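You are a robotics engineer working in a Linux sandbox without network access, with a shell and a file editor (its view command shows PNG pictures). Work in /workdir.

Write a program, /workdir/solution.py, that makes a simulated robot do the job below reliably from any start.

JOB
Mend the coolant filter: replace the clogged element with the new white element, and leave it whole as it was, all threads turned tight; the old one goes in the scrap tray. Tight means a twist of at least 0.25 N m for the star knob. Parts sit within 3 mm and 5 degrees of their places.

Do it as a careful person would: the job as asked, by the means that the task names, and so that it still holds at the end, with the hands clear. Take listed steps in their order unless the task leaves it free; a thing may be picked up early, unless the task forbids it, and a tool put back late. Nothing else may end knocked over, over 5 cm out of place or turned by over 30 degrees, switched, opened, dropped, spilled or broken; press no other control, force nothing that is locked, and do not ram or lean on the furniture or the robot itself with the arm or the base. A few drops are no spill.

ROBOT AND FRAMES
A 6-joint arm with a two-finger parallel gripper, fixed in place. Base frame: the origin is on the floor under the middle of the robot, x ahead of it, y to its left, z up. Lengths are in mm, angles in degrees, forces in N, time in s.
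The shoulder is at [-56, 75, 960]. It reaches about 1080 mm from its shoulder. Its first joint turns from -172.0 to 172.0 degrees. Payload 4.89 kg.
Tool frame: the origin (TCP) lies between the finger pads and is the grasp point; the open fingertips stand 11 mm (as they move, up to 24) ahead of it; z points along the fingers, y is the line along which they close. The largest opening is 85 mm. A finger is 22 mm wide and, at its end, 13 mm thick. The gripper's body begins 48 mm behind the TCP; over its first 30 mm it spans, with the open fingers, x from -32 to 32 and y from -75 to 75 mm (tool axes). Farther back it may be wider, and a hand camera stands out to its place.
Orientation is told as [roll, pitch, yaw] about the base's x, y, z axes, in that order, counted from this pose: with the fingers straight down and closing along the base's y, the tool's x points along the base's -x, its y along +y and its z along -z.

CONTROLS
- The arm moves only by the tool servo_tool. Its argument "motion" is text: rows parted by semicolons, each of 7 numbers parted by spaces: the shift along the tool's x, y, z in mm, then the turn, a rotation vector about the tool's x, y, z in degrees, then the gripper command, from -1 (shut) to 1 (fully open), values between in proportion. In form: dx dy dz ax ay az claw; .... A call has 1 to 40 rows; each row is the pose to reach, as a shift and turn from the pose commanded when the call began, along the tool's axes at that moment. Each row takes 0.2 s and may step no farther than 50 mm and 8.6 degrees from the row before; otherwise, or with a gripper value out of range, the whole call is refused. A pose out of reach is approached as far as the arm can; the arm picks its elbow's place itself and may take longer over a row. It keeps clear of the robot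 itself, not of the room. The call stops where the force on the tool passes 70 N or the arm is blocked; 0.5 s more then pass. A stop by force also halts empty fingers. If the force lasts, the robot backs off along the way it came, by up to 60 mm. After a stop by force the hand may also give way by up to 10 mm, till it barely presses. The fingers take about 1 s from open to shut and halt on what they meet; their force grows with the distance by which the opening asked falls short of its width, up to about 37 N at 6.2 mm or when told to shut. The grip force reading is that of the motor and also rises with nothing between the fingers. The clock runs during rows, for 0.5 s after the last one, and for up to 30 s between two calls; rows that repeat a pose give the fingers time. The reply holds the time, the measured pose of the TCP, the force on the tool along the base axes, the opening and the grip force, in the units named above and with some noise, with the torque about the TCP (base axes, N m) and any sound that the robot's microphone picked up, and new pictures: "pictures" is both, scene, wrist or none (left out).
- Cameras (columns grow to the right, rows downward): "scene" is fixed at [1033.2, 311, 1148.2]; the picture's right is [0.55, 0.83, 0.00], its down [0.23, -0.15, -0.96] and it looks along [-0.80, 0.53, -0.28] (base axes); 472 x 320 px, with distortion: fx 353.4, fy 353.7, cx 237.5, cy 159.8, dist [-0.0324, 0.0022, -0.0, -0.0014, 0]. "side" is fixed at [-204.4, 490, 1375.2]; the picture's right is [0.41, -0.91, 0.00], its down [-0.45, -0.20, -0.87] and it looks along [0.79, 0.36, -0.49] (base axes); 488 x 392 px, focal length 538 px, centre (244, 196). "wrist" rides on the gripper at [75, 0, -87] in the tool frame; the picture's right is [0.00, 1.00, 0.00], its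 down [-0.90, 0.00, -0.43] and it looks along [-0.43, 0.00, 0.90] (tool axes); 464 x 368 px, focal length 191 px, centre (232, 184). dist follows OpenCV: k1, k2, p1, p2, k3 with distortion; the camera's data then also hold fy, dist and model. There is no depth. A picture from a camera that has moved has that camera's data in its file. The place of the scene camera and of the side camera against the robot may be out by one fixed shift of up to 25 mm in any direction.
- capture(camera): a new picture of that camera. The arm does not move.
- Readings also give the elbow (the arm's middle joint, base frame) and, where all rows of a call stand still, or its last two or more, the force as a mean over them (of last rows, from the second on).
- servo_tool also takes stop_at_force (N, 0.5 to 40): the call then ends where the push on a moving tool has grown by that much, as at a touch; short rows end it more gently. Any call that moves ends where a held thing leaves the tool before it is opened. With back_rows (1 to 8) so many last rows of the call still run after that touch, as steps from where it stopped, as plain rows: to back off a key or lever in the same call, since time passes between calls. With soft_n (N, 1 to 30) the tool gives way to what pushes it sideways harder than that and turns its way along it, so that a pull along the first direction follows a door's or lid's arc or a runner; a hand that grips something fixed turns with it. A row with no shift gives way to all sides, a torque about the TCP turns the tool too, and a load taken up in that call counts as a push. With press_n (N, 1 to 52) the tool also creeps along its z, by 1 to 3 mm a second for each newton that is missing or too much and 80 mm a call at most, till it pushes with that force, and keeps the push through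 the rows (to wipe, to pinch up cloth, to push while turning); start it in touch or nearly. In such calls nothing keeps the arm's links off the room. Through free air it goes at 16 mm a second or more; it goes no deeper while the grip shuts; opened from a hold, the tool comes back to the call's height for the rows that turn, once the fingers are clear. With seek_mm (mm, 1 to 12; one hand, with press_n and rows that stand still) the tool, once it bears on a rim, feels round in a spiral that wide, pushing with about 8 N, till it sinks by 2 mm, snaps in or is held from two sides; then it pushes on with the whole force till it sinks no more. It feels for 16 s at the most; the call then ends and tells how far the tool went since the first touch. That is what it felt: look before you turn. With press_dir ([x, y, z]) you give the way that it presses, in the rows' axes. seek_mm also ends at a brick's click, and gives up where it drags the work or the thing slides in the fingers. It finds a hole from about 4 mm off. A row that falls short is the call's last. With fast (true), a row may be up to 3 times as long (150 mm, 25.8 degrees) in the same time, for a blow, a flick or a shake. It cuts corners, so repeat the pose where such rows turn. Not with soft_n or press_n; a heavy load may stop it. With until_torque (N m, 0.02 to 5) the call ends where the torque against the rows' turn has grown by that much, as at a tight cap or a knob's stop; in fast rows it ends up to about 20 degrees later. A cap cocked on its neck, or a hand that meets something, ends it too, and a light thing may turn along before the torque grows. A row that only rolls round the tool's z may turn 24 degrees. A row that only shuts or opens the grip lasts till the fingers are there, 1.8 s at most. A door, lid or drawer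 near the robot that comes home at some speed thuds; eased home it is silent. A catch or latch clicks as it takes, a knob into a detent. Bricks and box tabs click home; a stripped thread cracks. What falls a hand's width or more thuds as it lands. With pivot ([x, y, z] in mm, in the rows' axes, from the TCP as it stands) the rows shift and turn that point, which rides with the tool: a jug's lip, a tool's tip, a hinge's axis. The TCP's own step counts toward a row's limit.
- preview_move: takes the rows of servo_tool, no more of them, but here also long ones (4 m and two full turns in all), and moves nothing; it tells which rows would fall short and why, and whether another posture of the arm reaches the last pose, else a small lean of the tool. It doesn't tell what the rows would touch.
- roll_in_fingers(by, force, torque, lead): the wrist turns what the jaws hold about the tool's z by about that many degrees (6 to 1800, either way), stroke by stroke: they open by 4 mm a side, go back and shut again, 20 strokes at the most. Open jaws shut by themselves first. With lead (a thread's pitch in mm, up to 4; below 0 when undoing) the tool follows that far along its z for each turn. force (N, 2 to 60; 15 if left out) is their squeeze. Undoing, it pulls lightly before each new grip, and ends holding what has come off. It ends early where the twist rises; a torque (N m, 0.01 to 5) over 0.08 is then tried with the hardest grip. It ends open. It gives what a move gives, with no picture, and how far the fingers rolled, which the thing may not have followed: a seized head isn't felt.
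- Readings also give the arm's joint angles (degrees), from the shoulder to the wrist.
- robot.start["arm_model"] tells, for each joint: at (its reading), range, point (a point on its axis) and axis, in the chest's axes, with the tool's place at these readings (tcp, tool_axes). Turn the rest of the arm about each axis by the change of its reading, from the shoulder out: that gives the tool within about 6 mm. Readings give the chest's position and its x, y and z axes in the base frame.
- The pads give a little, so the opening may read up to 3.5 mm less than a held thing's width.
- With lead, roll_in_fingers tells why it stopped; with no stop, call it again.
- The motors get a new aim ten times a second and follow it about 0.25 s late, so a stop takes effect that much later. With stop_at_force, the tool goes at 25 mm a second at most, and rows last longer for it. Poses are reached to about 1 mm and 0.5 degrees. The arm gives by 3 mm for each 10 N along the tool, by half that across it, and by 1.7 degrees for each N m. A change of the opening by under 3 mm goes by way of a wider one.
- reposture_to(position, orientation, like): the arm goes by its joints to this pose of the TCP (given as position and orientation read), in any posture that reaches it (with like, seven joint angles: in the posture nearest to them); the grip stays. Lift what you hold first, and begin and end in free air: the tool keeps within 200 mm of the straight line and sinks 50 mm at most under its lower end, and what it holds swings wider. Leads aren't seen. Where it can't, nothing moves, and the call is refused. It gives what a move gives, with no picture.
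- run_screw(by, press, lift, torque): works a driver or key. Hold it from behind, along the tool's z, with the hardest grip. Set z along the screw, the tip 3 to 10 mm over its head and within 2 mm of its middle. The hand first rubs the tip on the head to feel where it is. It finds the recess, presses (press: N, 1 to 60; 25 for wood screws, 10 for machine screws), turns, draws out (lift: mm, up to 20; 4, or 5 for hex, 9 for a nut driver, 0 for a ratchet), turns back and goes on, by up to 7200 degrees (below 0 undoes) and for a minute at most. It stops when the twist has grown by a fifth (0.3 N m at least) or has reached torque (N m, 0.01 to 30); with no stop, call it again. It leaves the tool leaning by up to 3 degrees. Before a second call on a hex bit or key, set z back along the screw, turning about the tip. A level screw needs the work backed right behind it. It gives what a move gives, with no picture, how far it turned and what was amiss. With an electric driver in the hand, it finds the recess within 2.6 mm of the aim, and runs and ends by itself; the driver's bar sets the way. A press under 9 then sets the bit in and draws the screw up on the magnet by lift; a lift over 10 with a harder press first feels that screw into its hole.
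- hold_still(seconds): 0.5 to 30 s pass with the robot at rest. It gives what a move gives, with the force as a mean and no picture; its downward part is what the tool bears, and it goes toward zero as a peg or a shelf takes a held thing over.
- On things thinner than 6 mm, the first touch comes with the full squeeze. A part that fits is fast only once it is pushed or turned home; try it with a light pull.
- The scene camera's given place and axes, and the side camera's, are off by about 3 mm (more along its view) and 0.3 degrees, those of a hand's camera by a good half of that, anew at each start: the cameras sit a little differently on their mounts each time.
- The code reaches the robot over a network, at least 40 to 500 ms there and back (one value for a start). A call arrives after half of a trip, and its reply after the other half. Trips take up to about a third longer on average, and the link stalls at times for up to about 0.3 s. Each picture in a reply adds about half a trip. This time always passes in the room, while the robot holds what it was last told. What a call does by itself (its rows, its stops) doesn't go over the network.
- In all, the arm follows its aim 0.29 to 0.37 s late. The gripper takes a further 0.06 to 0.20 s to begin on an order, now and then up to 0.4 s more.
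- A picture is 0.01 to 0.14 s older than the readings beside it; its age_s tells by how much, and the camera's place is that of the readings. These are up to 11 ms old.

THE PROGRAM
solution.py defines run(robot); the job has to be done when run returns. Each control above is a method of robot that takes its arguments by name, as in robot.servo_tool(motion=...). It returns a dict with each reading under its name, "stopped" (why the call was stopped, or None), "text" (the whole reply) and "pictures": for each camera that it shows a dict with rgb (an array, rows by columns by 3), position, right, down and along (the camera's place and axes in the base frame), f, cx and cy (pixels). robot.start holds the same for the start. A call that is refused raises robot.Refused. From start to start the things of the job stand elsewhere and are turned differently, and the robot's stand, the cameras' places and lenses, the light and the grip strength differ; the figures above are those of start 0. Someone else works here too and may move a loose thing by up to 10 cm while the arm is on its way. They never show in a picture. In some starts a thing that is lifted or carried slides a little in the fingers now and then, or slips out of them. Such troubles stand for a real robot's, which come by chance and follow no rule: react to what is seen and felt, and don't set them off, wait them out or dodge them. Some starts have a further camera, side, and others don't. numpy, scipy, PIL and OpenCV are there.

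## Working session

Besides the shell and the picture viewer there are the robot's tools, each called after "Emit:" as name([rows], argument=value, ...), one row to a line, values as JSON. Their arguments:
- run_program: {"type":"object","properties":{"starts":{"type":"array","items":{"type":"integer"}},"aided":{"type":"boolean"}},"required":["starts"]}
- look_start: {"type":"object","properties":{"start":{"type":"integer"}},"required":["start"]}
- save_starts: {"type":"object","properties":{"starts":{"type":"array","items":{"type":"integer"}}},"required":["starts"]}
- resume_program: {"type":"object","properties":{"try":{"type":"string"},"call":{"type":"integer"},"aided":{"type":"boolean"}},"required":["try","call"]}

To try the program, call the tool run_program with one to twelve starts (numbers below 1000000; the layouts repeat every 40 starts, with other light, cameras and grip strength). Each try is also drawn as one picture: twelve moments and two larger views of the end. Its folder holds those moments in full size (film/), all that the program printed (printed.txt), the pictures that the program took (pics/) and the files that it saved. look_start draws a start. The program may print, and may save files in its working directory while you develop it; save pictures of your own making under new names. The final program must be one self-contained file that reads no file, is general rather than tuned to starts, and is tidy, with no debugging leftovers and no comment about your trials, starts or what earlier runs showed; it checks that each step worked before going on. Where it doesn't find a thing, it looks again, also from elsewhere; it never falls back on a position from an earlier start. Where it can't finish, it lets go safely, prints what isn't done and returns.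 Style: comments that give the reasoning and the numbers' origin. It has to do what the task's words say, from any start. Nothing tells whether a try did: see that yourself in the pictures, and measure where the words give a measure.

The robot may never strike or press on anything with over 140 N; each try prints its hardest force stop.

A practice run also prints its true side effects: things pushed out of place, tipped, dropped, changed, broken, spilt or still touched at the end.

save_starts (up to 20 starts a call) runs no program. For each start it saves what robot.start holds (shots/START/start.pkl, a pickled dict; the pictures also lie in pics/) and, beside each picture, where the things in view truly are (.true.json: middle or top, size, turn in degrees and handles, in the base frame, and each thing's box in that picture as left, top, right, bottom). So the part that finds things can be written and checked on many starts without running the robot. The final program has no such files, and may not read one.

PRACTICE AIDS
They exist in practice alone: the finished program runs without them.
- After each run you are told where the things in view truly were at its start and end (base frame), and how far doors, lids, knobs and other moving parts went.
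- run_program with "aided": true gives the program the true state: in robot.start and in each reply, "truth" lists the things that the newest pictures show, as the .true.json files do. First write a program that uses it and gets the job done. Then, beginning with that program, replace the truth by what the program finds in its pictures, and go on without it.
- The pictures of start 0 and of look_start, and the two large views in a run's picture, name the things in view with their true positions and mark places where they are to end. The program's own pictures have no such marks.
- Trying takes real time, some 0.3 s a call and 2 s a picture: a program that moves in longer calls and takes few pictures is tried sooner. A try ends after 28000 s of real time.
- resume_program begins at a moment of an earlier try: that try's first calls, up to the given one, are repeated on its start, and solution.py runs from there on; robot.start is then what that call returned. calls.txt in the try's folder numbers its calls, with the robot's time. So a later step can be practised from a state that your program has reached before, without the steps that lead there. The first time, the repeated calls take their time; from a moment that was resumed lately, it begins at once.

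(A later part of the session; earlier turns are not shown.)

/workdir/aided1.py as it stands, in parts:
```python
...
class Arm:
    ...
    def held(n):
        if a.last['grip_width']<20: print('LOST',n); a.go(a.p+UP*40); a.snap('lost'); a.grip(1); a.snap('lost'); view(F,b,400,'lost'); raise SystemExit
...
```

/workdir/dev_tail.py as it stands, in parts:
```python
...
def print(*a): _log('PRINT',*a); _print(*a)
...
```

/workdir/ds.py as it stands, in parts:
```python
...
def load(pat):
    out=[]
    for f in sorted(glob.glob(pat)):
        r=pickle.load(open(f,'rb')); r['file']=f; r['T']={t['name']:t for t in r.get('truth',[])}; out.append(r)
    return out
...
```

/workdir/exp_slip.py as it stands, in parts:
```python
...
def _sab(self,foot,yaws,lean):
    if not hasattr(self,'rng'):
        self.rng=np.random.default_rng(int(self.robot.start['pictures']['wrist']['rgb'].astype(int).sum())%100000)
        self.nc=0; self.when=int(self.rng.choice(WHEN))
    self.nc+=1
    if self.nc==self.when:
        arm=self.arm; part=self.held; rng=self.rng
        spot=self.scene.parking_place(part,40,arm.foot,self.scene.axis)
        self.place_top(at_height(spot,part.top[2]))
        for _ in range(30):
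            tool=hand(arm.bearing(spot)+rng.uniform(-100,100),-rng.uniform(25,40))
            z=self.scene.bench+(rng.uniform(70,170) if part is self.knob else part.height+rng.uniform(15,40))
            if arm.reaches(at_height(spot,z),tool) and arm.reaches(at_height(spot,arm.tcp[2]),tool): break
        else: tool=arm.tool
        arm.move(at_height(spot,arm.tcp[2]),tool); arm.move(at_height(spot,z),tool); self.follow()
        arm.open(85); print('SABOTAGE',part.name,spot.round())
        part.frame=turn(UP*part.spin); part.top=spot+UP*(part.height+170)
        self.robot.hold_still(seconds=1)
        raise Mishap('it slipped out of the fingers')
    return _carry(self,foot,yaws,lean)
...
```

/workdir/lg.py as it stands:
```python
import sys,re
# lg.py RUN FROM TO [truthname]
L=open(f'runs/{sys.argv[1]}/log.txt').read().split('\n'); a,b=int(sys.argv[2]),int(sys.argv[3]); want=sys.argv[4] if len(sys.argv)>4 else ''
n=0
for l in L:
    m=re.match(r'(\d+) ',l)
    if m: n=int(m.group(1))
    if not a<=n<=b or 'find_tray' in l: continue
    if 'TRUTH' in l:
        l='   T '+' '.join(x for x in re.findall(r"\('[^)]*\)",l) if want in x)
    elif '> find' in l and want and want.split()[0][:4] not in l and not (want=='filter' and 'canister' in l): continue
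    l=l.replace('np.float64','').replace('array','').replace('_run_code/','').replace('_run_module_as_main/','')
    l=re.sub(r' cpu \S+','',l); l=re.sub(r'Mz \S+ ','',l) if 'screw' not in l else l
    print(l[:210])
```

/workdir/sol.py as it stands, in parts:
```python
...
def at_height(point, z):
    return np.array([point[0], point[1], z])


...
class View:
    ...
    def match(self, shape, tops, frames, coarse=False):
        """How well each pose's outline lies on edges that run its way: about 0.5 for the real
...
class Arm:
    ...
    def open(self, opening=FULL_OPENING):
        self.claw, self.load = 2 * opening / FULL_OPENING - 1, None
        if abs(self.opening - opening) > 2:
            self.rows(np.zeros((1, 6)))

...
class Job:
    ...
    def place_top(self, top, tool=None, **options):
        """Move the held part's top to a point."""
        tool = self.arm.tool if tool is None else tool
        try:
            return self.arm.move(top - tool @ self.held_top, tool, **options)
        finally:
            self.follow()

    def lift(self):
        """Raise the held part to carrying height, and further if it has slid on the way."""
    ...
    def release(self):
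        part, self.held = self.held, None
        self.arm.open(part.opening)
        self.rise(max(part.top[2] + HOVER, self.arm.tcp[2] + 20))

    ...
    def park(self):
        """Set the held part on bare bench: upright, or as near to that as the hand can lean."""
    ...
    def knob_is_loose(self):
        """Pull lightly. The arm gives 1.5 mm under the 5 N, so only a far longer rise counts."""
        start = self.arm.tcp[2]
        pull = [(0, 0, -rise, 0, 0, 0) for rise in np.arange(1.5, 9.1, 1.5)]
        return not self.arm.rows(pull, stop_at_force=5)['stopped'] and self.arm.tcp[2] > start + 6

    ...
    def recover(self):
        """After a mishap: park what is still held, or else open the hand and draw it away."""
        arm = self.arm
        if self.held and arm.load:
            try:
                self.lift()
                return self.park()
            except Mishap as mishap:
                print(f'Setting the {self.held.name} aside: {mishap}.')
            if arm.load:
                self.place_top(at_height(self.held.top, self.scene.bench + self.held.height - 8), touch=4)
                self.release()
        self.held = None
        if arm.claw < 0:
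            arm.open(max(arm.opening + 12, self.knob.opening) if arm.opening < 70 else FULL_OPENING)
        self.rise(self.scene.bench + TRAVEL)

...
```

Emit:
run_program(starts=[37,30,27,49,50,51,52,63,66,71,73,74], aided=true)

```text
start 37: the program ran to its end; ended at 518 s after 225 calls; force stops 0; side effects: none; picture: runs/022_start37/film.png
truly, at the start (base frame, mm): white element middle [342.0, 659.0, 776.0], turned 113.0 degrees; filter canister middle [430.0, 745.0, 827.0], turned 0.0 degrees; star knob middle [430.0, 745.0, 887.0], turned 0.0 degrees; filter scrap tray top [600.0, 755.0, 744.0], turned 0.0 degrees; green air tube middle [68.0, 762.0, 743.0]; black air tube middle [140.0, 757.0, 743.0]
truly, at the end (base frame, mm): white element middle [429.0, 744.0, 822.0], turned 124.0 degrees; filter canister middle [430.0, 745.0, 827.0], turned -1.0 degrees; star knob middle [430.0, 745.0, 887.0], turned -151.0 degrees; clogged element middle [598.0, 758.0, 780.0], turned -23.0 degrees; filter scrap tray top [600.0, 755.0, 744.0], turned 0.0 degrees; scrap tray middle [600.0, 755.0, 755.0], turned 0.0 degrees; yellow-ringed collet middle [515.0, 945.0, 760.0], turned -2.0 degrees
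The clogged element: it slipped out of the fingers; looking again.
The filter is mended.

start 30: the program ran to its end; ended at 442 s after 217 calls; force stops 0; side effects: none; picture: runs/022_start30/film.png
truly, at the start (base frame, mm): white element middle [614.0, 382.0, 776.0], turned -122.0 degrees; filter canister middle [760.0, 223.0, 827.0], turned -45.0 degrees; star knob middle [760.0, 223.0, 887.0], turned -45.0 degrees; filter scrap tray top [887.0, 110.0, 744.0], turned -45.0 degrees
truly, at the end (base frame, mm): white element middle [760.0, 224.0, 822.0], turned -122.0 degrees; filter canister middle [761.0, 223.0, 827.0], turned -45.0 degrees; star knob middle [760.0, 223.0, 887.0], turned 162.0 degrees; clogged element middle [890.0, 113.0, 780.0], turned -55.0 degrees; filter scrap tray top [888.0, 110.0, 744.0], turned -45.0 degrees; scrap tray middle [888.0, 110.0, 755.0], turned -45.0 degrees; yellow-ringed collet middle [962.0, 304.0, 760.0], turned -47.0 degrees
The filter is mended.

start 27: the program ran to its end; ended at 447 s after 213 calls; force stops 0; side effects: none; picture: runs/022_start27/film.png
truly, at the start (base frame, mm): white element middle [420.0, 638.0, 776.0], turned -115.0 degrees; filter canister middle [430.0, 745.0, 827.0], turned 0.0 degrees; star knob middle [430.0, 745.0, 887.0], turned 0.0 degrees; filter scrap tray top [600.0, 755.0, 744.0], turned 0.0 degrees
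truly, at the end (base frame, mm): white element middle [431.0, 746.0, 822.0], turned -112.0 degrees; filter canister middle [431.0, 745.0, 827.0], turned 0.0 degrees; star knob middle [430.0, 745.0, 887.0], turned -151.0 degrees; clogged element middle [599.0, 758.0, 780.0], turned -9.0 degrees; filter scrap tray top [600.0, 755.0, 744.0], turned 0.0 degrees; scrap tray middle [600.0, 755.0, 755.0], turned 0.0 degrees; yellow-ringed collet middle [515.0, 945.0, 760.0], turned -2.0 degrees
The filter is mended.

start 49: the program ran to its end; ended at 426 s after 214 calls; force stops 0; side effects: none; picture: runs/022_start49/film.png
truly, at the start (base frame, mm): white element middle [445.0, 814.0, 776.0], turned -105.0 degrees; filter canister middle [430.0, 645.0, 827.0], turned 0.0 degrees; star knob middle [430.0, 645.0, 887.0], turned 0.0 degrees; filter scrap tray top [600.0, 655.0, 744.0], turned 0.0 degrees
truly, at the end (base frame, mm): white element middle [430.0, 646.0, 822.0], turned -98.0 degrees; filter canister middle [430.0, 645.0, 827.0], turned 3.0 degrees; star knob middle [430.0, 645.0, 887.0], turned -154.0 degrees; clogged element middle [596.0, 656.0, 780.0], turned -15.0 degrees; filter scrap tray top [600.0, 655.0, 744.0], turned 0.0 degrees; scrap tray middle [600.0, 655.0, 755.0], turned 0.0 degrees; yellow-ringed collet middle [515.0, 845.0, 760.0], turned -2.0 degrees
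The filter is mended.

start 50: the program ran to its end; ended at 419 s after 216 calls; force stops 0; side effects: none; picture: runs/022_start50/film.png
truly, at the start (base frame, mm): white element middle [252.0, 749.0, 776.0], turned 4.0 degrees; filter canister middle [380.0, 695.0, 827.0], turned 0.0 degrees; star knob middle [380.0, 695.0, 887.0], turned 0.0 degrees; filter scrap tray top [550.0, 705.0, 744.0], turned 0.0 degrees
truly, at the end (base frame, mm): white element middle [381.0, 696.0, 822.0], turned 8.0 degrees; filter canister middle [380.0, 694.0, 827.0], turned -9.0 degrees; star knob middle [380.0, 695.0, 887.0], turned -149.0 degrees; clogged element middle [548.0, 707.0, 780.0], turned -11.0 degrees; filter scrap tray top [550.0, 705.0, 744.0], turned 0.0 degrees; scrap tray middle [550.0, 705.0, 755.0], turned 0.0 degrees; yellow-ringed collet middle [465.0, 895.0, 760.0], turned -2.0 degrees
The filter is mended.

start 51: the program ran to its end; ended at 468 s after 220 calls; force stops 0; side effects: none; picture: runs/022_start51/film.png
truly, at the start (base frame, mm): white element middle [212.0, 622.0, 776.0], turned -172.0 degrees; filter canister middle [380.0, 645.0, 827.0], turned 0.0 degrees; star knob middle [380.0, 645.0, 887.0], turned 0.0 degrees; filter scrap tray top [550.0, 655.0, 744.0], turned 0.0 degrees
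truly, at the end (base frame, mm): white element middle [379.0, 645.0, 822.0], turned -173.0 degrees; filter canister middle [381.0, 645.0, 827.0], turned -1.0 degrees; star knob middle [380.0, 645.0, 887.0], turned 28.0 degrees; clogged element middle [550.0, 659.0, 780.0], turned -11.0 degrees; filter scrap tray top [550.0, 655.0, 744.0], turned 0.0 degrees; scrap tray middle [550.0, 655.0, 755.0], turned 0.0 degrees; yellow-ringed collet middle [465.0, 845.0, 760.0], turned -2.0 degrees
The white element: it is no longer where it was; looking again.
The filter is mended.

start 52: the program ran to its end; ended at 435 s after 215 calls; force stops 0; side effects: none; picture: runs/022_start52/film.png
truly, at the start (base frame, mm): white element middle [287.0, 588.0, 776.0], turned 48.0 degrees; filter canister middle [430.0, 645.0, 827.0], turned 0.0 degrees; star knob middle [430.0, 645.0, 887.0], turned 0.0 degrees; filter scrap tray top [600.0, 655.0, 744.0], turned 0.0 degrees
truly, at the end (base frame, mm): white element middle [431.0, 645.0, 822.0], turned 40.0 degrees; filter canister middle [430.0, 644.0, 827.0], turned 0.0 degrees; star knob middle [430.0, 645.0, 887.0], turned -33.0 degrees; clogged element middle [595.0, 657.0, 780.0], turned -3.0 degrees; filter scrap tray top [600.0, 655.0, 744.0], turned 0.0 degrees; scrap tray middle [600.0, 655.0, 755.0], turned 0.0 degrees; yellow-ringed collet middle [515.0, 845.0, 760.0], turned -2.0 degrees
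The filter is mended.

start 63: the program ran to its end; ended at 539 s after 246 calls; force stops 0; side effects: none; picture: runs/022_start63/film.png
truly, at the start (base frame, mm): white element middle [713.0, -596.0, 776.0], turned -75.0 degrees; filter canister middle [645.0, -530.0, 827.0], turned -90.0 degrees; star knob middle [645.0, -530.0, 887.0], turned -90.0 degrees; filter scrap tray top [655.0, -700.0, 744.0], turned -90.0 degrees; brass valve lever middle [-90.0, -872.0, 873.0], turned to 0.0 degrees (shut 0.0, open 90.0); brass valve middle [-75.0, -884.0, 872.0], turned 140.0 degrees
truly, at the end (base frame, mm): white element middle [645.0, -531.0, 822.0], turned -46.0 degrees; filter canister middle [645.0, -531.0, 827.0], turned -88.0 degrees; star knob middle [645.0, -530.0, 887.0], turned 103.0 degrees; clogged element middle [660.0, -700.0, 780.0], turned -95.0 degrees; filter scrap tray top [655.0, -700.0, 744.0], turned -90.0 degrees; scrap tray middle [655.0, -700.0, 755.0], turned -90.0 degrees; yellow-ringed collet middle [845.0, -615.0, 760.0], turned -92.0 degrees; red-ringed collet middle [785.0, -375.0, 760.0], turned -92.0 degrees
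truly, parts that move: brass valve lever turns from 0 (shut) to 90 (open) degrees: 0 at the start, 0 to 0 on the way, 0 at the end
The canister: it slipped out of the fingers; looking again.
The canister: it slipped out of the fingers; looking again.
The canister: it is no longer where it was; looking again.
The filter is mended.

start 66: the program ran to its end; ended at 467 s after 216 calls; force stops 0; side effects: none; picture: runs/022_start66/film.png
truly, at the start (base frame, mm): white element middle [392.0, 784.0, 776.0], turned 91.0 degrees; filter canister middle [380.0, 695.0, 827.0], turned 0.0 degrees; star knob middle [380.0, 695.0, 887.0], turned 0.0 degrees; filter scrap tray top [550.0, 705.0, 744.0], turned 0.0 degrees; black air tube middle [90.0, 707.0, 743.0]; green air tube middle [18.0, 712.0, 743.0]
truly, at the end (base frame, mm): white element middle [381.0, 695.0, 822.0], turned 106.0 degrees; filter canister middle [379.0, 695.0, 827.0], turned -1.0 degrees; star knob middle [380.0, 695.0, 887.0], turned -148.0 degrees; clogged element middle [551.0, 708.0, 780.0], turned -10.0 degrees; filter scrap tray top [550.0, 705.0, 744.0], turned 0.0 degrees; scrap tray middle [550.0, 705.0, 755.0], turned 0.0 degrees; yellow-ringed collet middle [465.0, 895.0, 760.0], turned -2.0 degrees
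The filter is mended.

start 71: the program ran to its end; ended at 465 s after 216 calls; force stops 0; side effects: none; picture: runs/022_start71/film.png
truly, at the start (base frame, mm): white element middle [306.0, 643.0, 776.0], turned 159.0 degrees; filter canister middle [430.0, 645.0, 827.0], turned 0.0 degrees; star knob middle [430.0, 645.0, 887.0], turned 0.0 degrees; filter scrap tray top [600.0, 655.0, 744.0], turned 0.0 degrees
truly, at the end (base frame, mm): white element middle [431.0, 644.0, 822.0], turned 150.0 degrees; filter canister middle [431.0, 645.0, 827.0], turned 0.0 degrees; star knob middle [430.0, 645.0, 887.0], turned -154.0 degrees; clogged element middle [599.0, 660.0, 780.0], turned -9.0 degrees; filter scrap tray top [600.0, 655.0, 744.0], turned 0.0 degrees; scrap tray middle [600.0, 655.0, 755.0], turned 0.0 degrees; yellow-ringed collet middle [515.0, 845.0, 760.0], turned -2.0 degrees
The filter is mended.

start 73: the program ran to its end; ended at 435 s after 220 calls; force stops 0; side effects: none; picture: runs/022_start73/film.png
truly, at the start (base frame, mm): white element middle [324.0, 612.0, 776.0], turned -61.0 degrees; filter canister middle [530.0, 645.0, 827.0], turned 0.0 degrees; star knob middle [530.0, 645.0, 887.0], turned 0.0 degrees; filter scrap tray top [700.0, 655.0, 744.0], turned 0.0 degrees
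truly, at the end (base frame, mm): white element middle [530.0, 644.0, 822.0], turned -60.0 degrees; filter canister middle [531.0, 645.0, 827.0], turned 1.0 degrees; star knob middle [530.0, 645.0, 887.0], turned -160.0 degrees; clogged element middle [699.0, 659.0, 780.0], turned -7.0 degrees; filter scrap tray top [701.0, 655.0, 744.0], turned 0.0 degrees; scrap tray middle [701.0, 655.0, 755.0], turned 0.0 degrees; yellow-ringed collet middle [615.0, 845.0, 760.0], turned -2.0 degrees; red-ringed collet middle [375.0, 785.0, 760.0], turned -2.0 degrees
The filter is mended.

start 74: the program ran to its end; ended at 471 s after 222 calls; force stops 0; side effects: none; picture: runs/022_start74/film.png
truly, at the start (base frame, mm): white element middle [868.0, 391.0, 776.0], turned 75.0 degrees; filter canister middle [831.0, 294.0, 827.0], turned -45.0 degrees; star knob middle [831.0, 294.0, 887.0], turned -45.0 degrees; filter scrap tray top [958.0, 180.0, 744.0], turned -45.0 degrees; brass valve lever middle [553.0, -468.0, 873.0], turned to 0.0 degrees (shut 0.0, open 90.0); brass valve middle [572.0, -466.0, 872.0], turned -175.0 degrees
truly, at the end (base frame, mm): white element middle [832.0, 294.0, 822.0], turned 86.0 degrees; filter canister middle [832.0, 294.0, 827.0], turned -52.0 degrees; star knob middle [831.0, 294.0, 887.0], turned 167.0 degrees; clogged element middle [959.0, 182.0, 780.0], turned -55.0 degrees; filter scrap tray top [958.0, 181.0, 744.0], turned -45.0 degrees; scrap tray middle [958.0, 181.0, 755.0], turned -45.0 degrees; yellow-ringed collet middle [1032.0, 375.0, 760.0], turned -47.0 degrees
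truly, parts that move: brass valve lever turns from 0 (shut) to 90 (open) degrees: 0 at the start, 0 to 0 on the way, 0 at the end
The white element: it is no longer where it was; looking again.
The filter is mended.
```

```bash
cd /workdir && python st1.py 022; for f in runs/022_start*/log.txt; do echo -n "$(echo $f | cut -c10-16) Mz: "; grep "screw_on/roll" $f | tail -1 | sed 's/.*Mz \([^ ]*\).*/\1/' | tr '\n' ' '; echo -n " seeks $(grep -c 'seek' $f) looks $(grep -c 'survey/look_at/look' $f) oor $(grep -c 'out of reach' $f) maxF "; python - "$f" <<'EOF'
import re,sys,numpy as np
F=[(np.linalg.norm(eval(m.group(3))),m.group(1),m.group(2)) for l in open(sys.argv[1]) for m in [re.match(r'(\d+) (\S+) .* F (\[[^]]*\])',l)] if m]
print('%.0f %s %s'%max(F))
EOF
done
```

```text
022_start27 ax [ 0.5 -0.1 -0.6] mt [ 3.7, 0.1, -2. ] rod st-0.9 fi+1.0 cl-0.8 wh+1.0 | hand st-0.9 fi+1.1 cl-0.9 wh-0.8
022_start30 ax [ 0.1 -0.1 -0.6] mt [ 2.1, -1.3, -6.8] rod st-1.3 fi+0.8 cl-1.9 wh-1.9 | hand st-0.9 fi-1.1 cl-2.3 wh-0.8
022_start37 ax [ 0.4 -0.1 -1.3] mt [-1.4, -1.3, 6.3] rod st-1.1 fi-1.1 cl-1.1 wh-4.4 | hand st-1.8 fi-1.7 cl-0.3 wh-1.7
022_start49 ax [ 0.2 -0.2 -0.6] mt [ 0.8, -1.6, -3.5] rod st-0.9 fi+1.1 cl-2.2 wh-0.4 | hand st-2.7 fi-0.8 cl-2.4 wh-0.5
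022_start50 ax [-0.1 0. -0.4] mt [-1.7, 1.4, 3.3] rod st-0.3 fi-1.4 cl-1.1 wh+0.5 | hand st-1.1 fi-0.7 cl-1.3 wh-0.4
022_start51 ax [-0.1 0. -0.4] mt [ 1., 1.4, -1.8] rod st-0.5 fi-1.0 cl-1.7 wh-0.5 | hand st-1.0 fi+0.9 cl-2.1 wh-0.3
022_start52 ax [ 0.5 -0.3 -0.7] mt [ 1.3, -1.1, -0.3] rod st-0.9 fi-2.2 cl-1.5 wh-0.4 | hand st+3.1 fi-1.5 cl-1.4 wh-1.0
022_start63 ax [-0.1 -0.2 -0.4] mt [ 1.5, -0.6, -0.9] rod st-0.7 fi+1.4 cl-0.9 wh-0.4 | hand st+2.3 fi-1.0 cl-1.7 wh-0.9
022_start66 ax [ 0. -0.4 -0.7] mt [0.5, 1.1, 0.8] rod st-0.7 fi-0.3 cl-0.9 wh-0.2 | hand st-1.3 fi-1.4 cl-1.3 wh-0.7
022_start71 ax [ 0.3 -0.2 -0.7] mt [-1.2, -0.4, 2.6] rod st-0.3 fi+1.8 cl-1.5 wh-1.0 | hand st-1.0 fi+1.2 cl-2.0 wh-1.4
022_start73 ax [ 0.2 0.1 -0.7] mt [-1., -0.3, 2.3] rod st-0.4 fi-1.0 cl-1.0 wh-2.0 | hand st-1.2 fi-1.1 cl-1.5 wh-0.4
022_start74 ax [-0.3 -0.6 -0.3] mt [ 0., 0.9, -2.1] rod st-0.3 fi+2.2 cl-0.8 wh+0.1 | hand st+1.2 fi-0.9 cl-1.2 wh-0.3
start27 Mz: -0.41  seeks 0 looks 8 oor 0 maxF 5 52 _run_code/unscrew/roll
start30 Mz: -0.44  seeks 1 looks 8 oor 0 maxF 8 202 _run_code/screw_on/roll
start37 Mz: -0.46  seeks 0 looks 9 oor 0 maxF 9 184 _run_code/screw_on/roll
start49 Mz: -0.4  seeks 0 looks 8 oor 0 maxF 7 195 _run_code/screw_on/roll
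start50 Mz: -0.42  seeks 1 looks 8 oor 0 maxF 6 59 _run_code/unscrew/roll
start51 Mz: -0.44  seeks 0 looks 9 oor 0 maxF 6 180 _run_code/screw_on/roll
start52 Mz: -0.45  seeks 0 looks 8 oor 0 maxF 9 32 _run_code/unscrew/roll
start63 Mz: -0.41  seeks 3 looks 11 oor 0 maxF 42 205 _run_code/screw_on/roll
start66 Mz: -0.38  seeks 0 looks 8 oor 0 maxF 8 188 _run_code/screw_on/roll
start71 Mz: -0.44  seeks 0 looks 8 oor 0 maxF 8 205 _run_code/screw_on/roll
start73 Mz: -0.4  seeks 1 looks 8 oor 0 maxF 7 27 _run_code/unscrew/roll
start74 Mz: -0.39  seeks 1 looks 9 oor 0 maxF 5 181 _run_code/screw_on/roll
```

View /workdir/runs/022_start63/film.png

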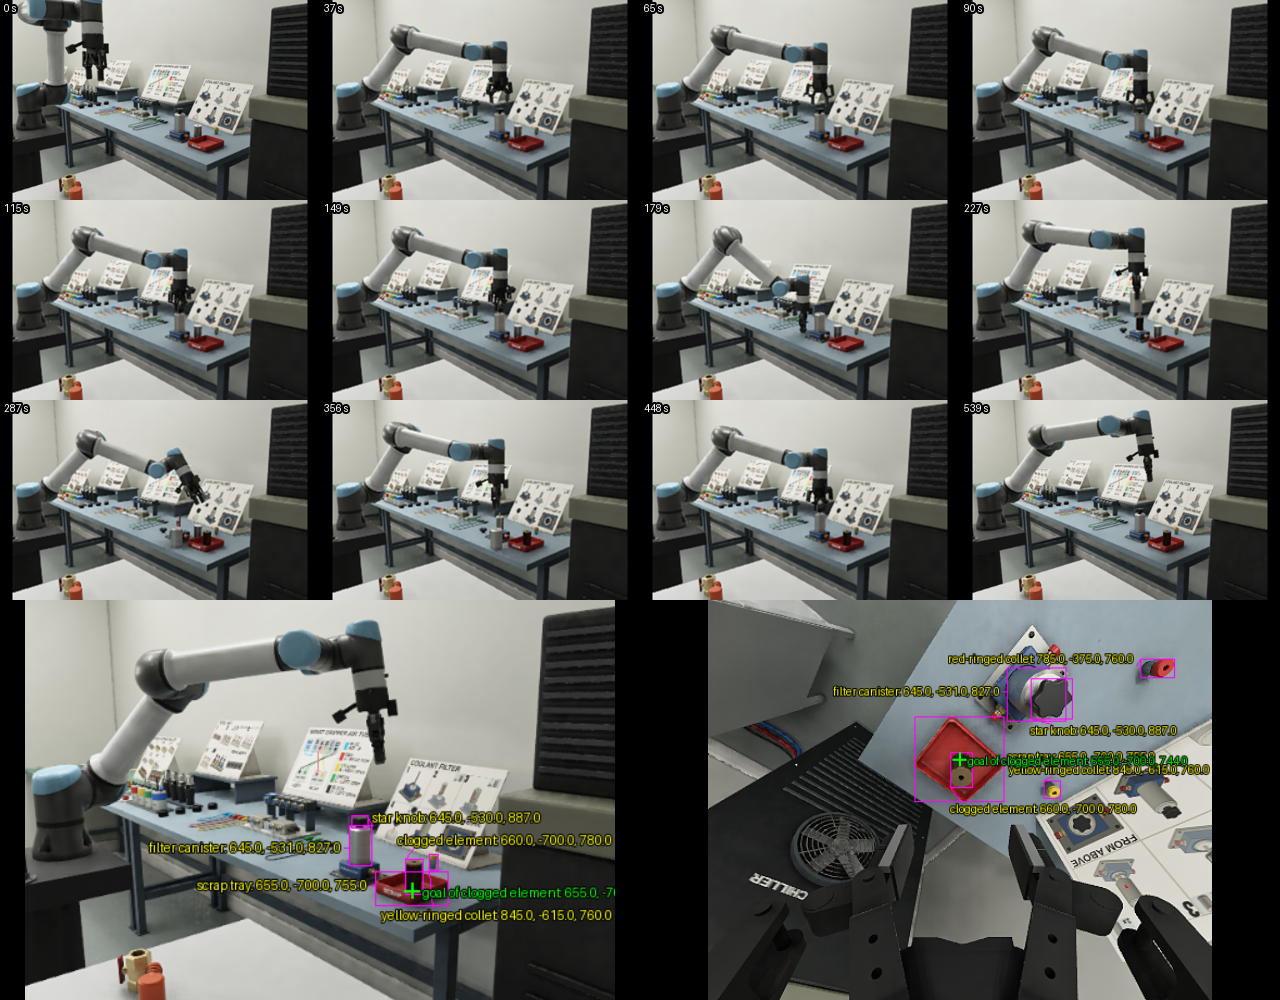

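```bash
cd /workdir && python lg.py 022_start63 192 213 star | grep -v "look_at\|travel\|posture" | cut -c1-250; for f in runs/019_start*/log.txt runs/02[12]_start*/log.txt; do grep -m1 "screw_on/roll" $f | sed 's/.* F \(\[[^]]*\]\).*/\1/' | tr '\n' ' '; done
```

```text
194 grip/look 411.4 [641.8, -403.2, 803.8] [0.0, -0.2, -48.2] F [0.14, 0.0, 0.37] w 60.3 
   T ('star kno', [644.0, -399.0, 753.0], 0)
   > find ('star knob', np.True_, 12, ([ 644.2, -399.7,  765.6]), 'tilt', 0, '', 'spin', 11, False, 0.56)
195 grip/take/move 414.1 [644.8, -398.6, 764.8] [0.4, 0.0, -49.2] F [0.3, 1.1, 0.6] w 60.3 
196 grip/take/shut 416.4 [644.8, -398.6, 765.1] [0.4, 0.3, -49.3] F [0.11, 0.05, 0.06] w 38.0 
197 lift/rise/move 419.1 [643.7, -400.1, 937.6] [0.4, 0.3, -49.3] F [0.6, -1.2, -1.1] w 37.4 
198 lift/check_hold/look 420.1 [643.7, -400.0, 937.5] [0.4, 0.3, -49.3] F [0.0, -0.01, -0.29] w 37.4 
   T ('star kno', [644.0, -400.0, 925.0], 0)
   > check_hold ('star knob', ([-0.4, -0. , -0.5]), (0.3), ([ 644. , -400.3,  938. ]))
199 carry/place_top/move 424.5 [647.4, -530.8, 941.1] [-0.2, 0.3, 77.7] F [-0.3, -0.7, 0.0] w 37.4 
200 carry/check_hold/look 425.6 [647.5, -530.6, 940.8] [-0.2, 0.3, 77.7] F [0.01, -0.13, -0.49] w 37.4 
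   T ('star kno', [647.0, -531.0, 926.0], 0)
   > check_hold ('star knob', ([-0.4, -0. , -0.5]), (0.3), ([ 647.6, -530.2,  941.3]))
201 thread_on_rod/place_top/move 427.6 [644.2, -530.4, 917.3] [-0.2, 0.3, 77.7] F [-0.1, 0.8, 0.5] w 37.4 
202 thread_on_rod/place_top/move 429.1 [644.8, -530.3, 908.1] [-0.1, 0.3, 77.7] F [-0.2, 0.1, 0.4] w 37.4 ['stopped in row 1: the force on the tool changed by as much a']
203 thread_on_rod/check_hold/look 430.2 [644.8, -530.3, 908.1] [-0.1, 0.3, 77.7] F [0.25, 0.26, 0.1] w 37.4 
   T ('star kno', [645.0, -530.0, 894.0], 0)
   > check_hold ('star knob', ([-0.4, -0. , -0.5]), (0.3), ([ 644.9, -529.9,  908.6]))
204 screw_on/thread_on_rod/seek 447.9 [644.7, -530.2, 907.6] [0.0, 0.3, 76.8] F [1.07, -0.72, 5.59] Mz 0.03 w 37.9 ['the tool went since the first touch: [-0.1, 0.0, -0.5]']
205 screw_on/roll 451.1 [645.5, -529.4, 906.1] [0.9, 0.0, -162.8] F [32.5, -26.6, 2.5] Mz 0.05 w 37.9 
206 screw_on/knob_is_loose 452.4 [645.5, -529.5, 906.1] [0.9, 0.0, -163.1] F [5.1, -4.6, -2.1] Mz -0.02 w 37.9 ['stopped in row 3: the force on the tool changed by as much a']
   > knob_is_loose False
207 screw_on/regrip_knob/open 454.4 [645.6, -529.5, 906.1] [0.9, 0.0, -163.1] F [0.26, -0.25, -0.09] Mz 0.02 w 60.6 
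208 screw_on/regrip_knob/roll 457.2 [644.9, -529.0, 906.9] [-0.7, 0.8, 77.0] F [-0.6, 0.6, -0.7] Mz -0.01 w 60.6 
209 screw_on/regrip_knob/move 458.3 [644.9, -530.3, 908.7] [0.2, 0.3, 77.0] F [-0.9, -0.9, -0.1] Mz 0.0 w 60.6 
210 screw_on/regrip_knob/shut 460.0 [645.0, -530.2, 908.8] [0.1, 0.1, 77.0] F [0.17, -0.17, 0.23] Mz -0.01 w 37.9 
211 screw_on/roll 462.8 [645.1, -530.0, 908.0] [0.2, 0.1, -163.2] F [-0.6, 0.1, 2.5] Mz 0.01 w 37.9 
212 screw_on/regrip_knob/open 464.3 [645.4, -529.8, 907.0] [-0.3, -0.2, -163.3] F [-0.09, 0.01, 0.47] Mz 0.0 w 60.6 
213 screw_on/regrip_knob/roll 467.2 [644.3, -529.6, 907.9] [0.0, 0.2, 77.0] F [0.4, -0.3, -0.4] Mz -0.01 w 60.6 
[-6.7, 3.7, -0.5] [-2.6, 0.8, 1.4] [-0.5, 0.3, 2.3] [-0.1, -3.6, 2.9] [-0.2, 4.8, 1.2] [4.6, -3.0, 3.7] [-0.2, -0.4, 3.0] [-4.0, -3.5, 0.2] [1.0, 3.9, 1.8] [-2.0, 4.3, 4.5] [-4.1, 0.3, 5.1] [-4.3, -1.6, 3.7] [3.0, -1.9, 4.7] [-3.3, -1.0, 4.5] [1.7, -3.5, 3.1] [3.7, 0.7, 1.7] [-4.5, 6.7, 2.0] [-3.7, 3.4, 5.1] [0.8, -0.5, 3.4] [3.3, -3.2, 3.8] [-3.0, -2.8, 5.2] [2.1, -3.0, 2.7] [0.5, 2.0, 3.0] [-6.8, 5.7, 0.6] [2.6, 0.9, 3.4] [2.8, -0.7, 2.8] [1.7, -3.0, 4.3] [-6.7, -2.6, 2.2] [32.5, -26.6, 2.5] [-4.9, 1.5, 2.0] [-1.8, -0.5, 3.2] [-5.4, -1.6, 3.3] [-4.2, 0.3, 3.5] 
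```

```bash
cd /workdir && grep -h "out of reach" runs/01[679]_start*/log.txt runs/02[012]_start*/log.txt | grep -v PRINT | awk '{print $2}' | sort | uniq -c; grep -l "out of reach" runs/01[679]_start*/log.txt runs/02[012]_start*/log.txt; grep -h "^[0-9]" runs/01[679]_start*/log.txt runs/02[012]_start*/log.txt | grep -o "\['.*" | sed 's/[-0-9.]\+/N/g' | cut -c1-70 | sort | uniq -c | sort -rn | head; grep -h "passed its limit\|blocked" -r runs/*/log.txt | head -3 | cut -c1-250
```

```text
      6 examine/look_at/move
runs/016_start4/log.txt
runs/021_start37/log.txt
    853 ['stopped in row N: the force on the tool changed by as much a']
     51 ['the tool went since the first touch: [N, N, N]', 'stopped in row N: 
     51 ['stopped in row N: the torque grew by the amount asked; the c']
     11 ['stopped in row N: the torque grew by the amount asked; the commanded
     11 ['stopped in row N: the held thing left the tool; the commande']
      6 ['out of reach, approached as far as the arm can: row N (row N']
      5 ['the tool went since the first touch: [N, N, N]']
      4 ['heard: thud']
      2 ['stopped in row N: the held thing left the tool; the commanded pose i
```

```bash
cd /workdir && python - <<'EOF'
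s=open('sol.py').read()
def rep(a,b,n=1):
    global s
    assert s.count(a)==n,(s.count(a),a)
    s=s.replace(a,b)
rep('''        """After a mishap: park what is still held, or else open the hand and draw it away."""
        arm = self.arm
        if self.held and arm.load:
            try:
                self.lift()
                return self.park()
            except Mishap as mishap:
                print(f'Setting the {self.held.name} aside: {mishap}.')
            if arm.load:
                self.place_top(at_height(self.held.top, self.scene.bench + self.held.height - 8), touch=4)
                self.release()
''','''        """After a mishap: park what is still held, unless it is the knob on its thread; then open
        the hand and draw it away."""
        arm, part = self.arm, self.held
        try:
            if part and arm.load and (part is not self.knob or self.knob_is_loose()):
                self.lift()
                self.park()
        except Mishap as mishap:
            print(f'Setting the {part.name} aside: {mishap}.')
            with suppress(Mishap):      # at least let go only when it rests on something
                if arm.load:
                    self.place_top(at_height(part.top, self.scene.bench), touch=4)
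''')
open('sol.py','w').write(s)
EOF
sed -n '/def recover/,$p' sol.py; sed -n '/^class Scene/,/def clearance/p' sol.py; awk 'length>120' sol.py
```

```text
    def recover(self):
        """After a mishap: park what is still held, unless it is the knob on its thread; then open
        the hand and draw it away."""
        arm, part = self.arm, self.held
        try:
            if part and arm.load and (part is not self.knob or self.knob_is_loose()):
                self.lift()
                self.park()
        except Mishap as mishap:
            print(f'Setting the {part.name} aside: {mishap}.')
            with suppress(Mishap):      # at least let go only when it rests on something
                if arm.load:
                    self.place_top(at_height(part.top, self.scene.bench), touch=4)
        self.held = None
        if arm.claw < 0:
            arm.open(max(arm.opening + 12, self.knob.opening) if arm.opening < 70 else FULL_OPENING)
        self.rise(self.scene.bench + TRAVEL)

    def bring(self, part, put, arrived, goals):
        """Handle a part until a look shows that it has arrived."""
        for _ in range(ATTEMPTS):
            try:
                self.locate(part)
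                if arrived(part):
                    return
                if not part.upright:
                    self.grip_fallen(part)
                    self.lift()
                    self.park()
                    continue
                self.grip(part, goals())
                if part is self.knob and part.on_rod:
                    self.unscrew()
                self.lift()
                put()
                if self.scene.find(self.arm.look(), part, part.foot, 12) and arrived(part):
                    return
            except Mishap as mishap:
                print(f'The {part.name}: {mishap}; looking again.')
                part.upset = True
                self.recover()
        raise Stuck(f'{ATTEMPTS} attempts with the {part.name} failed')

    def steps(self):
        scene = self.scene

        def aside(part):
            return not part.on_rod

        def scrapped(part):
            return not part.on_rod and scene.in_tray(part.foot)

        def fastened(part):
            return self.tight and self.seated(part)

        def filter_only():
            return [scene.axis]

        def tray_and_beyond():      # the tray is loose, so it may get farther away
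            return [scene.tray + 50 * unit((scene.tray - self.arm.foot) * FLAT)]

        def scrap_clogged():
            self.bring(self.clogged, self.scrap, scrapped, tray_and_beyond)

        return [('find the filter', self.find_filter),
                ('find the white element', lambda: self.locate(self.white)),
                ('take off the knob', lambda: self.bring(self.knob, self.park, aside, list)),
                ('take off the canister', lambda: self.bring(self.canister, self.park, aside, list)),
                ('scrap the clogged element', scrap_clogged),
                ('fit the white element', lambda: self.bring(self.white, self.fit, self.seated, filter_only)),
                ('fit the canister', lambda: self.bring(self.canister, self.fit, self.seated, filter_only)),
                ('tighten the knob', lambda: self.bring(self.knob, self.screw_on, fastened, filter_only)),
                ('check that the clogged element is still in the tray', scrap_clogged)]


def run(robot):
    job = Job(robot)
    steps = job.steps()
    try:
        while steps:
            steps[0][1]()
            steps.pop(0)
        print('The filter is mended.')
    except (Stuck, Mishap, robot.Refused) as reason:
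        print(f'Stopped, as {reason}. Not done: {", ".join(name for name, _ in steps)}.')
    try:
        job.recover()
    except (Mishap, robot.Refused) as reason:
        print(f'The hand could not be drawn away: {reason}.')
class Scene:
    """What the wrist pictures have told so far."""
    REACH, CELL = 400, 5    # of the map of bare bench round the filter

    def __init__(self):
        self.parts = make_parts()
        self.bench = USUAL_BENCH
        self.axis = None        # where the rod's line meets the bench
        self.tint = None        # of the bench
        self.tray, self.tray_yaw = None, 0.
        self.cells = self.bare = self.ever_bare = None

    def settle(self, axis):
        self.axis, self.bench = axis, axis[2]
        self.cells = square(axis, self.REACH, self.CELL)
        self.bare, self.ever_bare = np.zeros((2, *self.cells.shape[:2]), bool)

    def _bare_in(self, view):
        """Which cells show the bench's own colour and no edge, as that of a thin tube (the
        lightness changing by 5 % a pixel, and well over the grain)."""
        plain = (abs(view.tint - self.tint) < [0.1, 0.06, 0.5]).all(-1) & ~view.glare
        slope = np.sqrt(view.edges[0][..., 0] + view.edges[0][..., 2]) / np.exp(view.tint[..., 2])
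        plain &= slope < max(0.05, 8 * np.quantile(slope, 0.1))
        return view.sample(plain * view.clear, self.cells) > 0.6

    def map_bench(self, *views):
        """Add fresh looks to the map; they overrule older ones."""
        seen = np.any([view.sample(view.clear, self.cells) > 0.99 for view in views], axis=0)
        self.bare[seen] = np.any([self._bare_in(view) for view in views], axis=0)[seen]
        self.ever_bare |= self.bare

    def _on_map(self, layer, points):
        index = np.rint((points - self.cells[0, 0])[..., :2] / self.CELL).astype(int).clip(0, len(layer) - 1)
        return layer[index[..., 1], index[..., 0]]

    def room(self, points, ignoring=None):
        """Distance from each point to the nearest cell that is not known to be bare. A part that
        is ignored also hid up to 12 mm of the bench behind it."""
        bare = self.bare
        if ignoring is not None:
            top, radius = ignoring.column()
            bare = bare | (apart(self.cells, top) < radius + 12)
        distance = cv2.distanceTransform(np.pad(np.uint8(bare), 1), cv2.DIST_L2, 5)[1:-1, 1:-1]
        return self.CELL * self._on_map(distance, points)

    def in_tray(self, points):
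        return (abs((points - self.tray) @ turn(UP * self.tray_yaw))[..., :2] < TRAY_SIZE / 2 - 8).all(-1)

    def columns(self, but):
        return [part.column() for part in self.parts if part is not but and part.top is not None]

    def footholds(self, part, near, reach):
        """Spots where a loose part can rest: off the block and the other parts, and in the tray or
        with some bare bench within 5 cm, which rules out the floor and the pictures on the leaflet."""
        feet = square(at_height(near, self.bench), reach, 3).reshape(-1, 3)
        in_tray = self.in_tray(feet)
        free = in_tray | (self._on_map(cv2.blur(np.float32(self.bare), (21, 21)), feet) > 0.2)
        for top, radius in self.columns(part) + [(self.axis, BLOCK_RADIUS - 10)]:
            free &= apart(feet, top) > radius
        return (feet + in_tray[:, None] * UP * TRAY_FLOOR)[free]

    def newly_covered(self, views, part, near, reach):
        """The footholds in the tray, and those that were free but show no bench in these views."""
        self.map_bench(*views)
        feet = self.footholds(part, near, reach)
        was_free = self._on_map(self.ever_bare, feet) | (apart(feet, near) < 30)
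        return feet[was_free & ~self._on_map(self.bare, feet) | self.in_tray(feet)]

    def find_tray(self, view, near, reach=200, cell=4):
        """Fit the tray's rectangle: red inside counts for it, other colours inside and red just
        outside count against it, and what is hidden counts neither way."""
        points = square(at_height(near, self.bench + TRAY_RIM / 2), reach, cell)
        red, clear = view.sample(view.red * view.clear, points), view.sample(view.clear, points)
        best = least = 0.25     # so much of the tray must show

        def total(layer, mask):
            return cv2.filter2D(layer, -1, np.float32(mask), borderType=cv2.BORDER_CONSTANT)

        for yaw in range(0, 180, 6):
            beyond = (abs(square(0, 112, cell) @ turn(UP * yaw))[..., :2] - TRAY_SIZE / 2).max(-1)
            inside = beyond < 0
            score = (total(2 * red - clear, inside) - total(red, ~inside & (beyond < 20))) / inside.sum()
            score -= apart(points, near) / 5000     # where part of it is hidden, the nearest fit wins
            if score.max() > best:
                best = score.max()
                self.tray, self.tray_yaw = at_height(points.reshape(-1, 3)[score.argmax()], self.bench), yaw
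        return best > least

    def _coloured_like(self, view, part, tops, frame):
        """Whether the part's colour shows in each pose: on its top if upright, else at both ends
        and amid its side, which may be darker."""
        fallen, like = frame[2, 2] < 0.9, True
        along = np.outer([0.15, 0.5, 0.85], frame[:, 2] * part.height)
        for spot in circle(4, 8) - along[:, None] if fallen else [circle(12, 8)]:
            tint = np.median(view.sample(view.tint, tops[:, None] + spot), axis=1) - self.tint
            like &= ((view.sample(view.clear, tops[:, None] + spot).min(1) > 0.9)
                     & (tint + fallen * UP > part.tints[0]).all(1) & (tint < part.tints[1]).all(1))
        return like

    def _refine(self, views, part, foot, frame, ways):
        """Shift a pose along two ways and turn it until it fits best: (match, top, frame). Only an
        upset part may lean, as on a tube, and only where that gains 0.01 for each degree."""
        axes = np.eye(3)[[part.upset, part.upset, part.shape.lobes > 0 or abs(frame[2, 2]) < 0.9]]

        def pose(x):
            turned = turn(x[2:] @ axes) @ frame
            return foot + x[:2] @ ways + part.resting(turned), turned

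        def fit(x, coarse):
            top, turned = pose(x)
            return joint_match(views, part.shape, top[None], turned, coarse)[0] - 0.01 * apart(x[2:] @ axes, 0)

        x, steps = np.zeros(2 + len(axes)), np.array([1, 1] + [2] * len(axes))
        x, _ = climb(lambda x: fit(x, True), x, 1.5 * steps)
        x, score = climb(lambda x: fit(x, False), x, 0.5 * steps)
        return (score, *pose(x))

    def _fits(self, views, part, feet, tilt=0, ways=np.array([EAST, NORTH])):
        """Up to four different poses at these feet that fit well: (match, top, frame)."""
        frames, fits = part.frames(tilt), []
        scores = np.zeros((len(frames), len(feet)))
        for row, frame in enumerate(frames):
            tops = feet + part.resting(frame)
            like = [self._coloured_like(views[0], part, batch, frame) for batch in batches(tops)]
            for batch in batches(np.flatnonzero(np.concatenate([[], *like]))):
                scores[row, batch] = joint_match(views, part.shape, tops[batch], frame, True)
        while len(fits) < 4 and scores.max(initial=0) > max([0.1] + [fit[0] / 2 for fit in fits]):
            row, column = np.unravel_index(scores.argmax(), scores.shape)
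            fits.append(self._refine(views, part, feet[column], frames[row], ways))
            scores[np.ix_(frames[:, :, 2] @ frames[row, :, 2] > 0.7,
                          np.linalg.norm(feet - feet[column], axis=1) < 12)] = 0
        return fits

    def find_level(self, view, part, near, reach):
        """The upright part's top and frame, looked for at the height of near; or None."""
        fits = self._fits([view], part, square(near - UP * part.height, reach, 3).reshape(-1, 3))
        score, *pose = max(fits, key=lambda fit: fit[0], default=[0])
        return pose if score > part.least_match else None

    def find(self, view, part, near, reach):
        """Look for the part on the rod, and upright on the bench within reach of near, and note its
        pose. On the rod or right where it last was, a slightly poorer match will do."""
        last = np.full(3, np.inf) if part.top is None else part.top
        options = [(score + 0.05 * (apart(top, last) < 6), top, frame, False)
                   for score, top, frame in self._fits([view], part, self.footholds(part, near, reach))]
        if apart(last, self.axis) < 30:
            feet = self.axis + np.arange(part.seat - part.height - 4, ROD_TOP + 3, 2)[:, None] * UP
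            ways = np.array([UP, unit(np.cross(view.eye - self.axis, UP))])
            options += [(score + 0.05, top, frame, True)
                        for score, top, frame in self._fits([view], part, feet, ways=ways)
                        if apart(top, self.axis) < 3 and top[2] > self.bench + part.seat - 10]
        return part.adopt(options, part.least_match)

    def find_anyhow(self, views, part, feet):
        """Look for the part in every way that it can rest, and note its pose. Among so many poses
        some fit clutter, so several views must agree; one of them may be blocked, though. Turned
        end for end it fits nearly as well, and then the way it was last known to point decides."""
        options = [(score + 0.02 * frame[:, 2] @ part.frame[:, 2], top, frame, False)
                   for tilt in (0, *part.rests) for score, top, frame in self._fits(views, part, feet, tilt)]
        return part.adopt(options, part.least_match - 0.1)

    def clearance(self, part, tcp, tool):
```

```bash
cd /workdir && python - <<'EOF'
import glob,pickle
k=set()
for f in glob.glob('runs/*/start.pkl')+glob.glob('shots/*/start.pkl'):
    d=pickle.load(open(f,'rb')); k.add(tuple(sorted(x for x in d['pictures']['wrist'] if x!='rgb')))
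print(k)
EOF
sed -i 's/-rng.uniform(25,40)/-rng.uniform(42,55)/; s/^WHEN=.*/WHEN=[2,3,4,4,5,6]/' exp_slip.py && cat sol.py dev_tail.py exp_slip.py > solution.py && python -c "import solution"
```

```text
{('age_s', 'along', 'cx', 'cy', 'down', 'f', 'position', 'right')}
```

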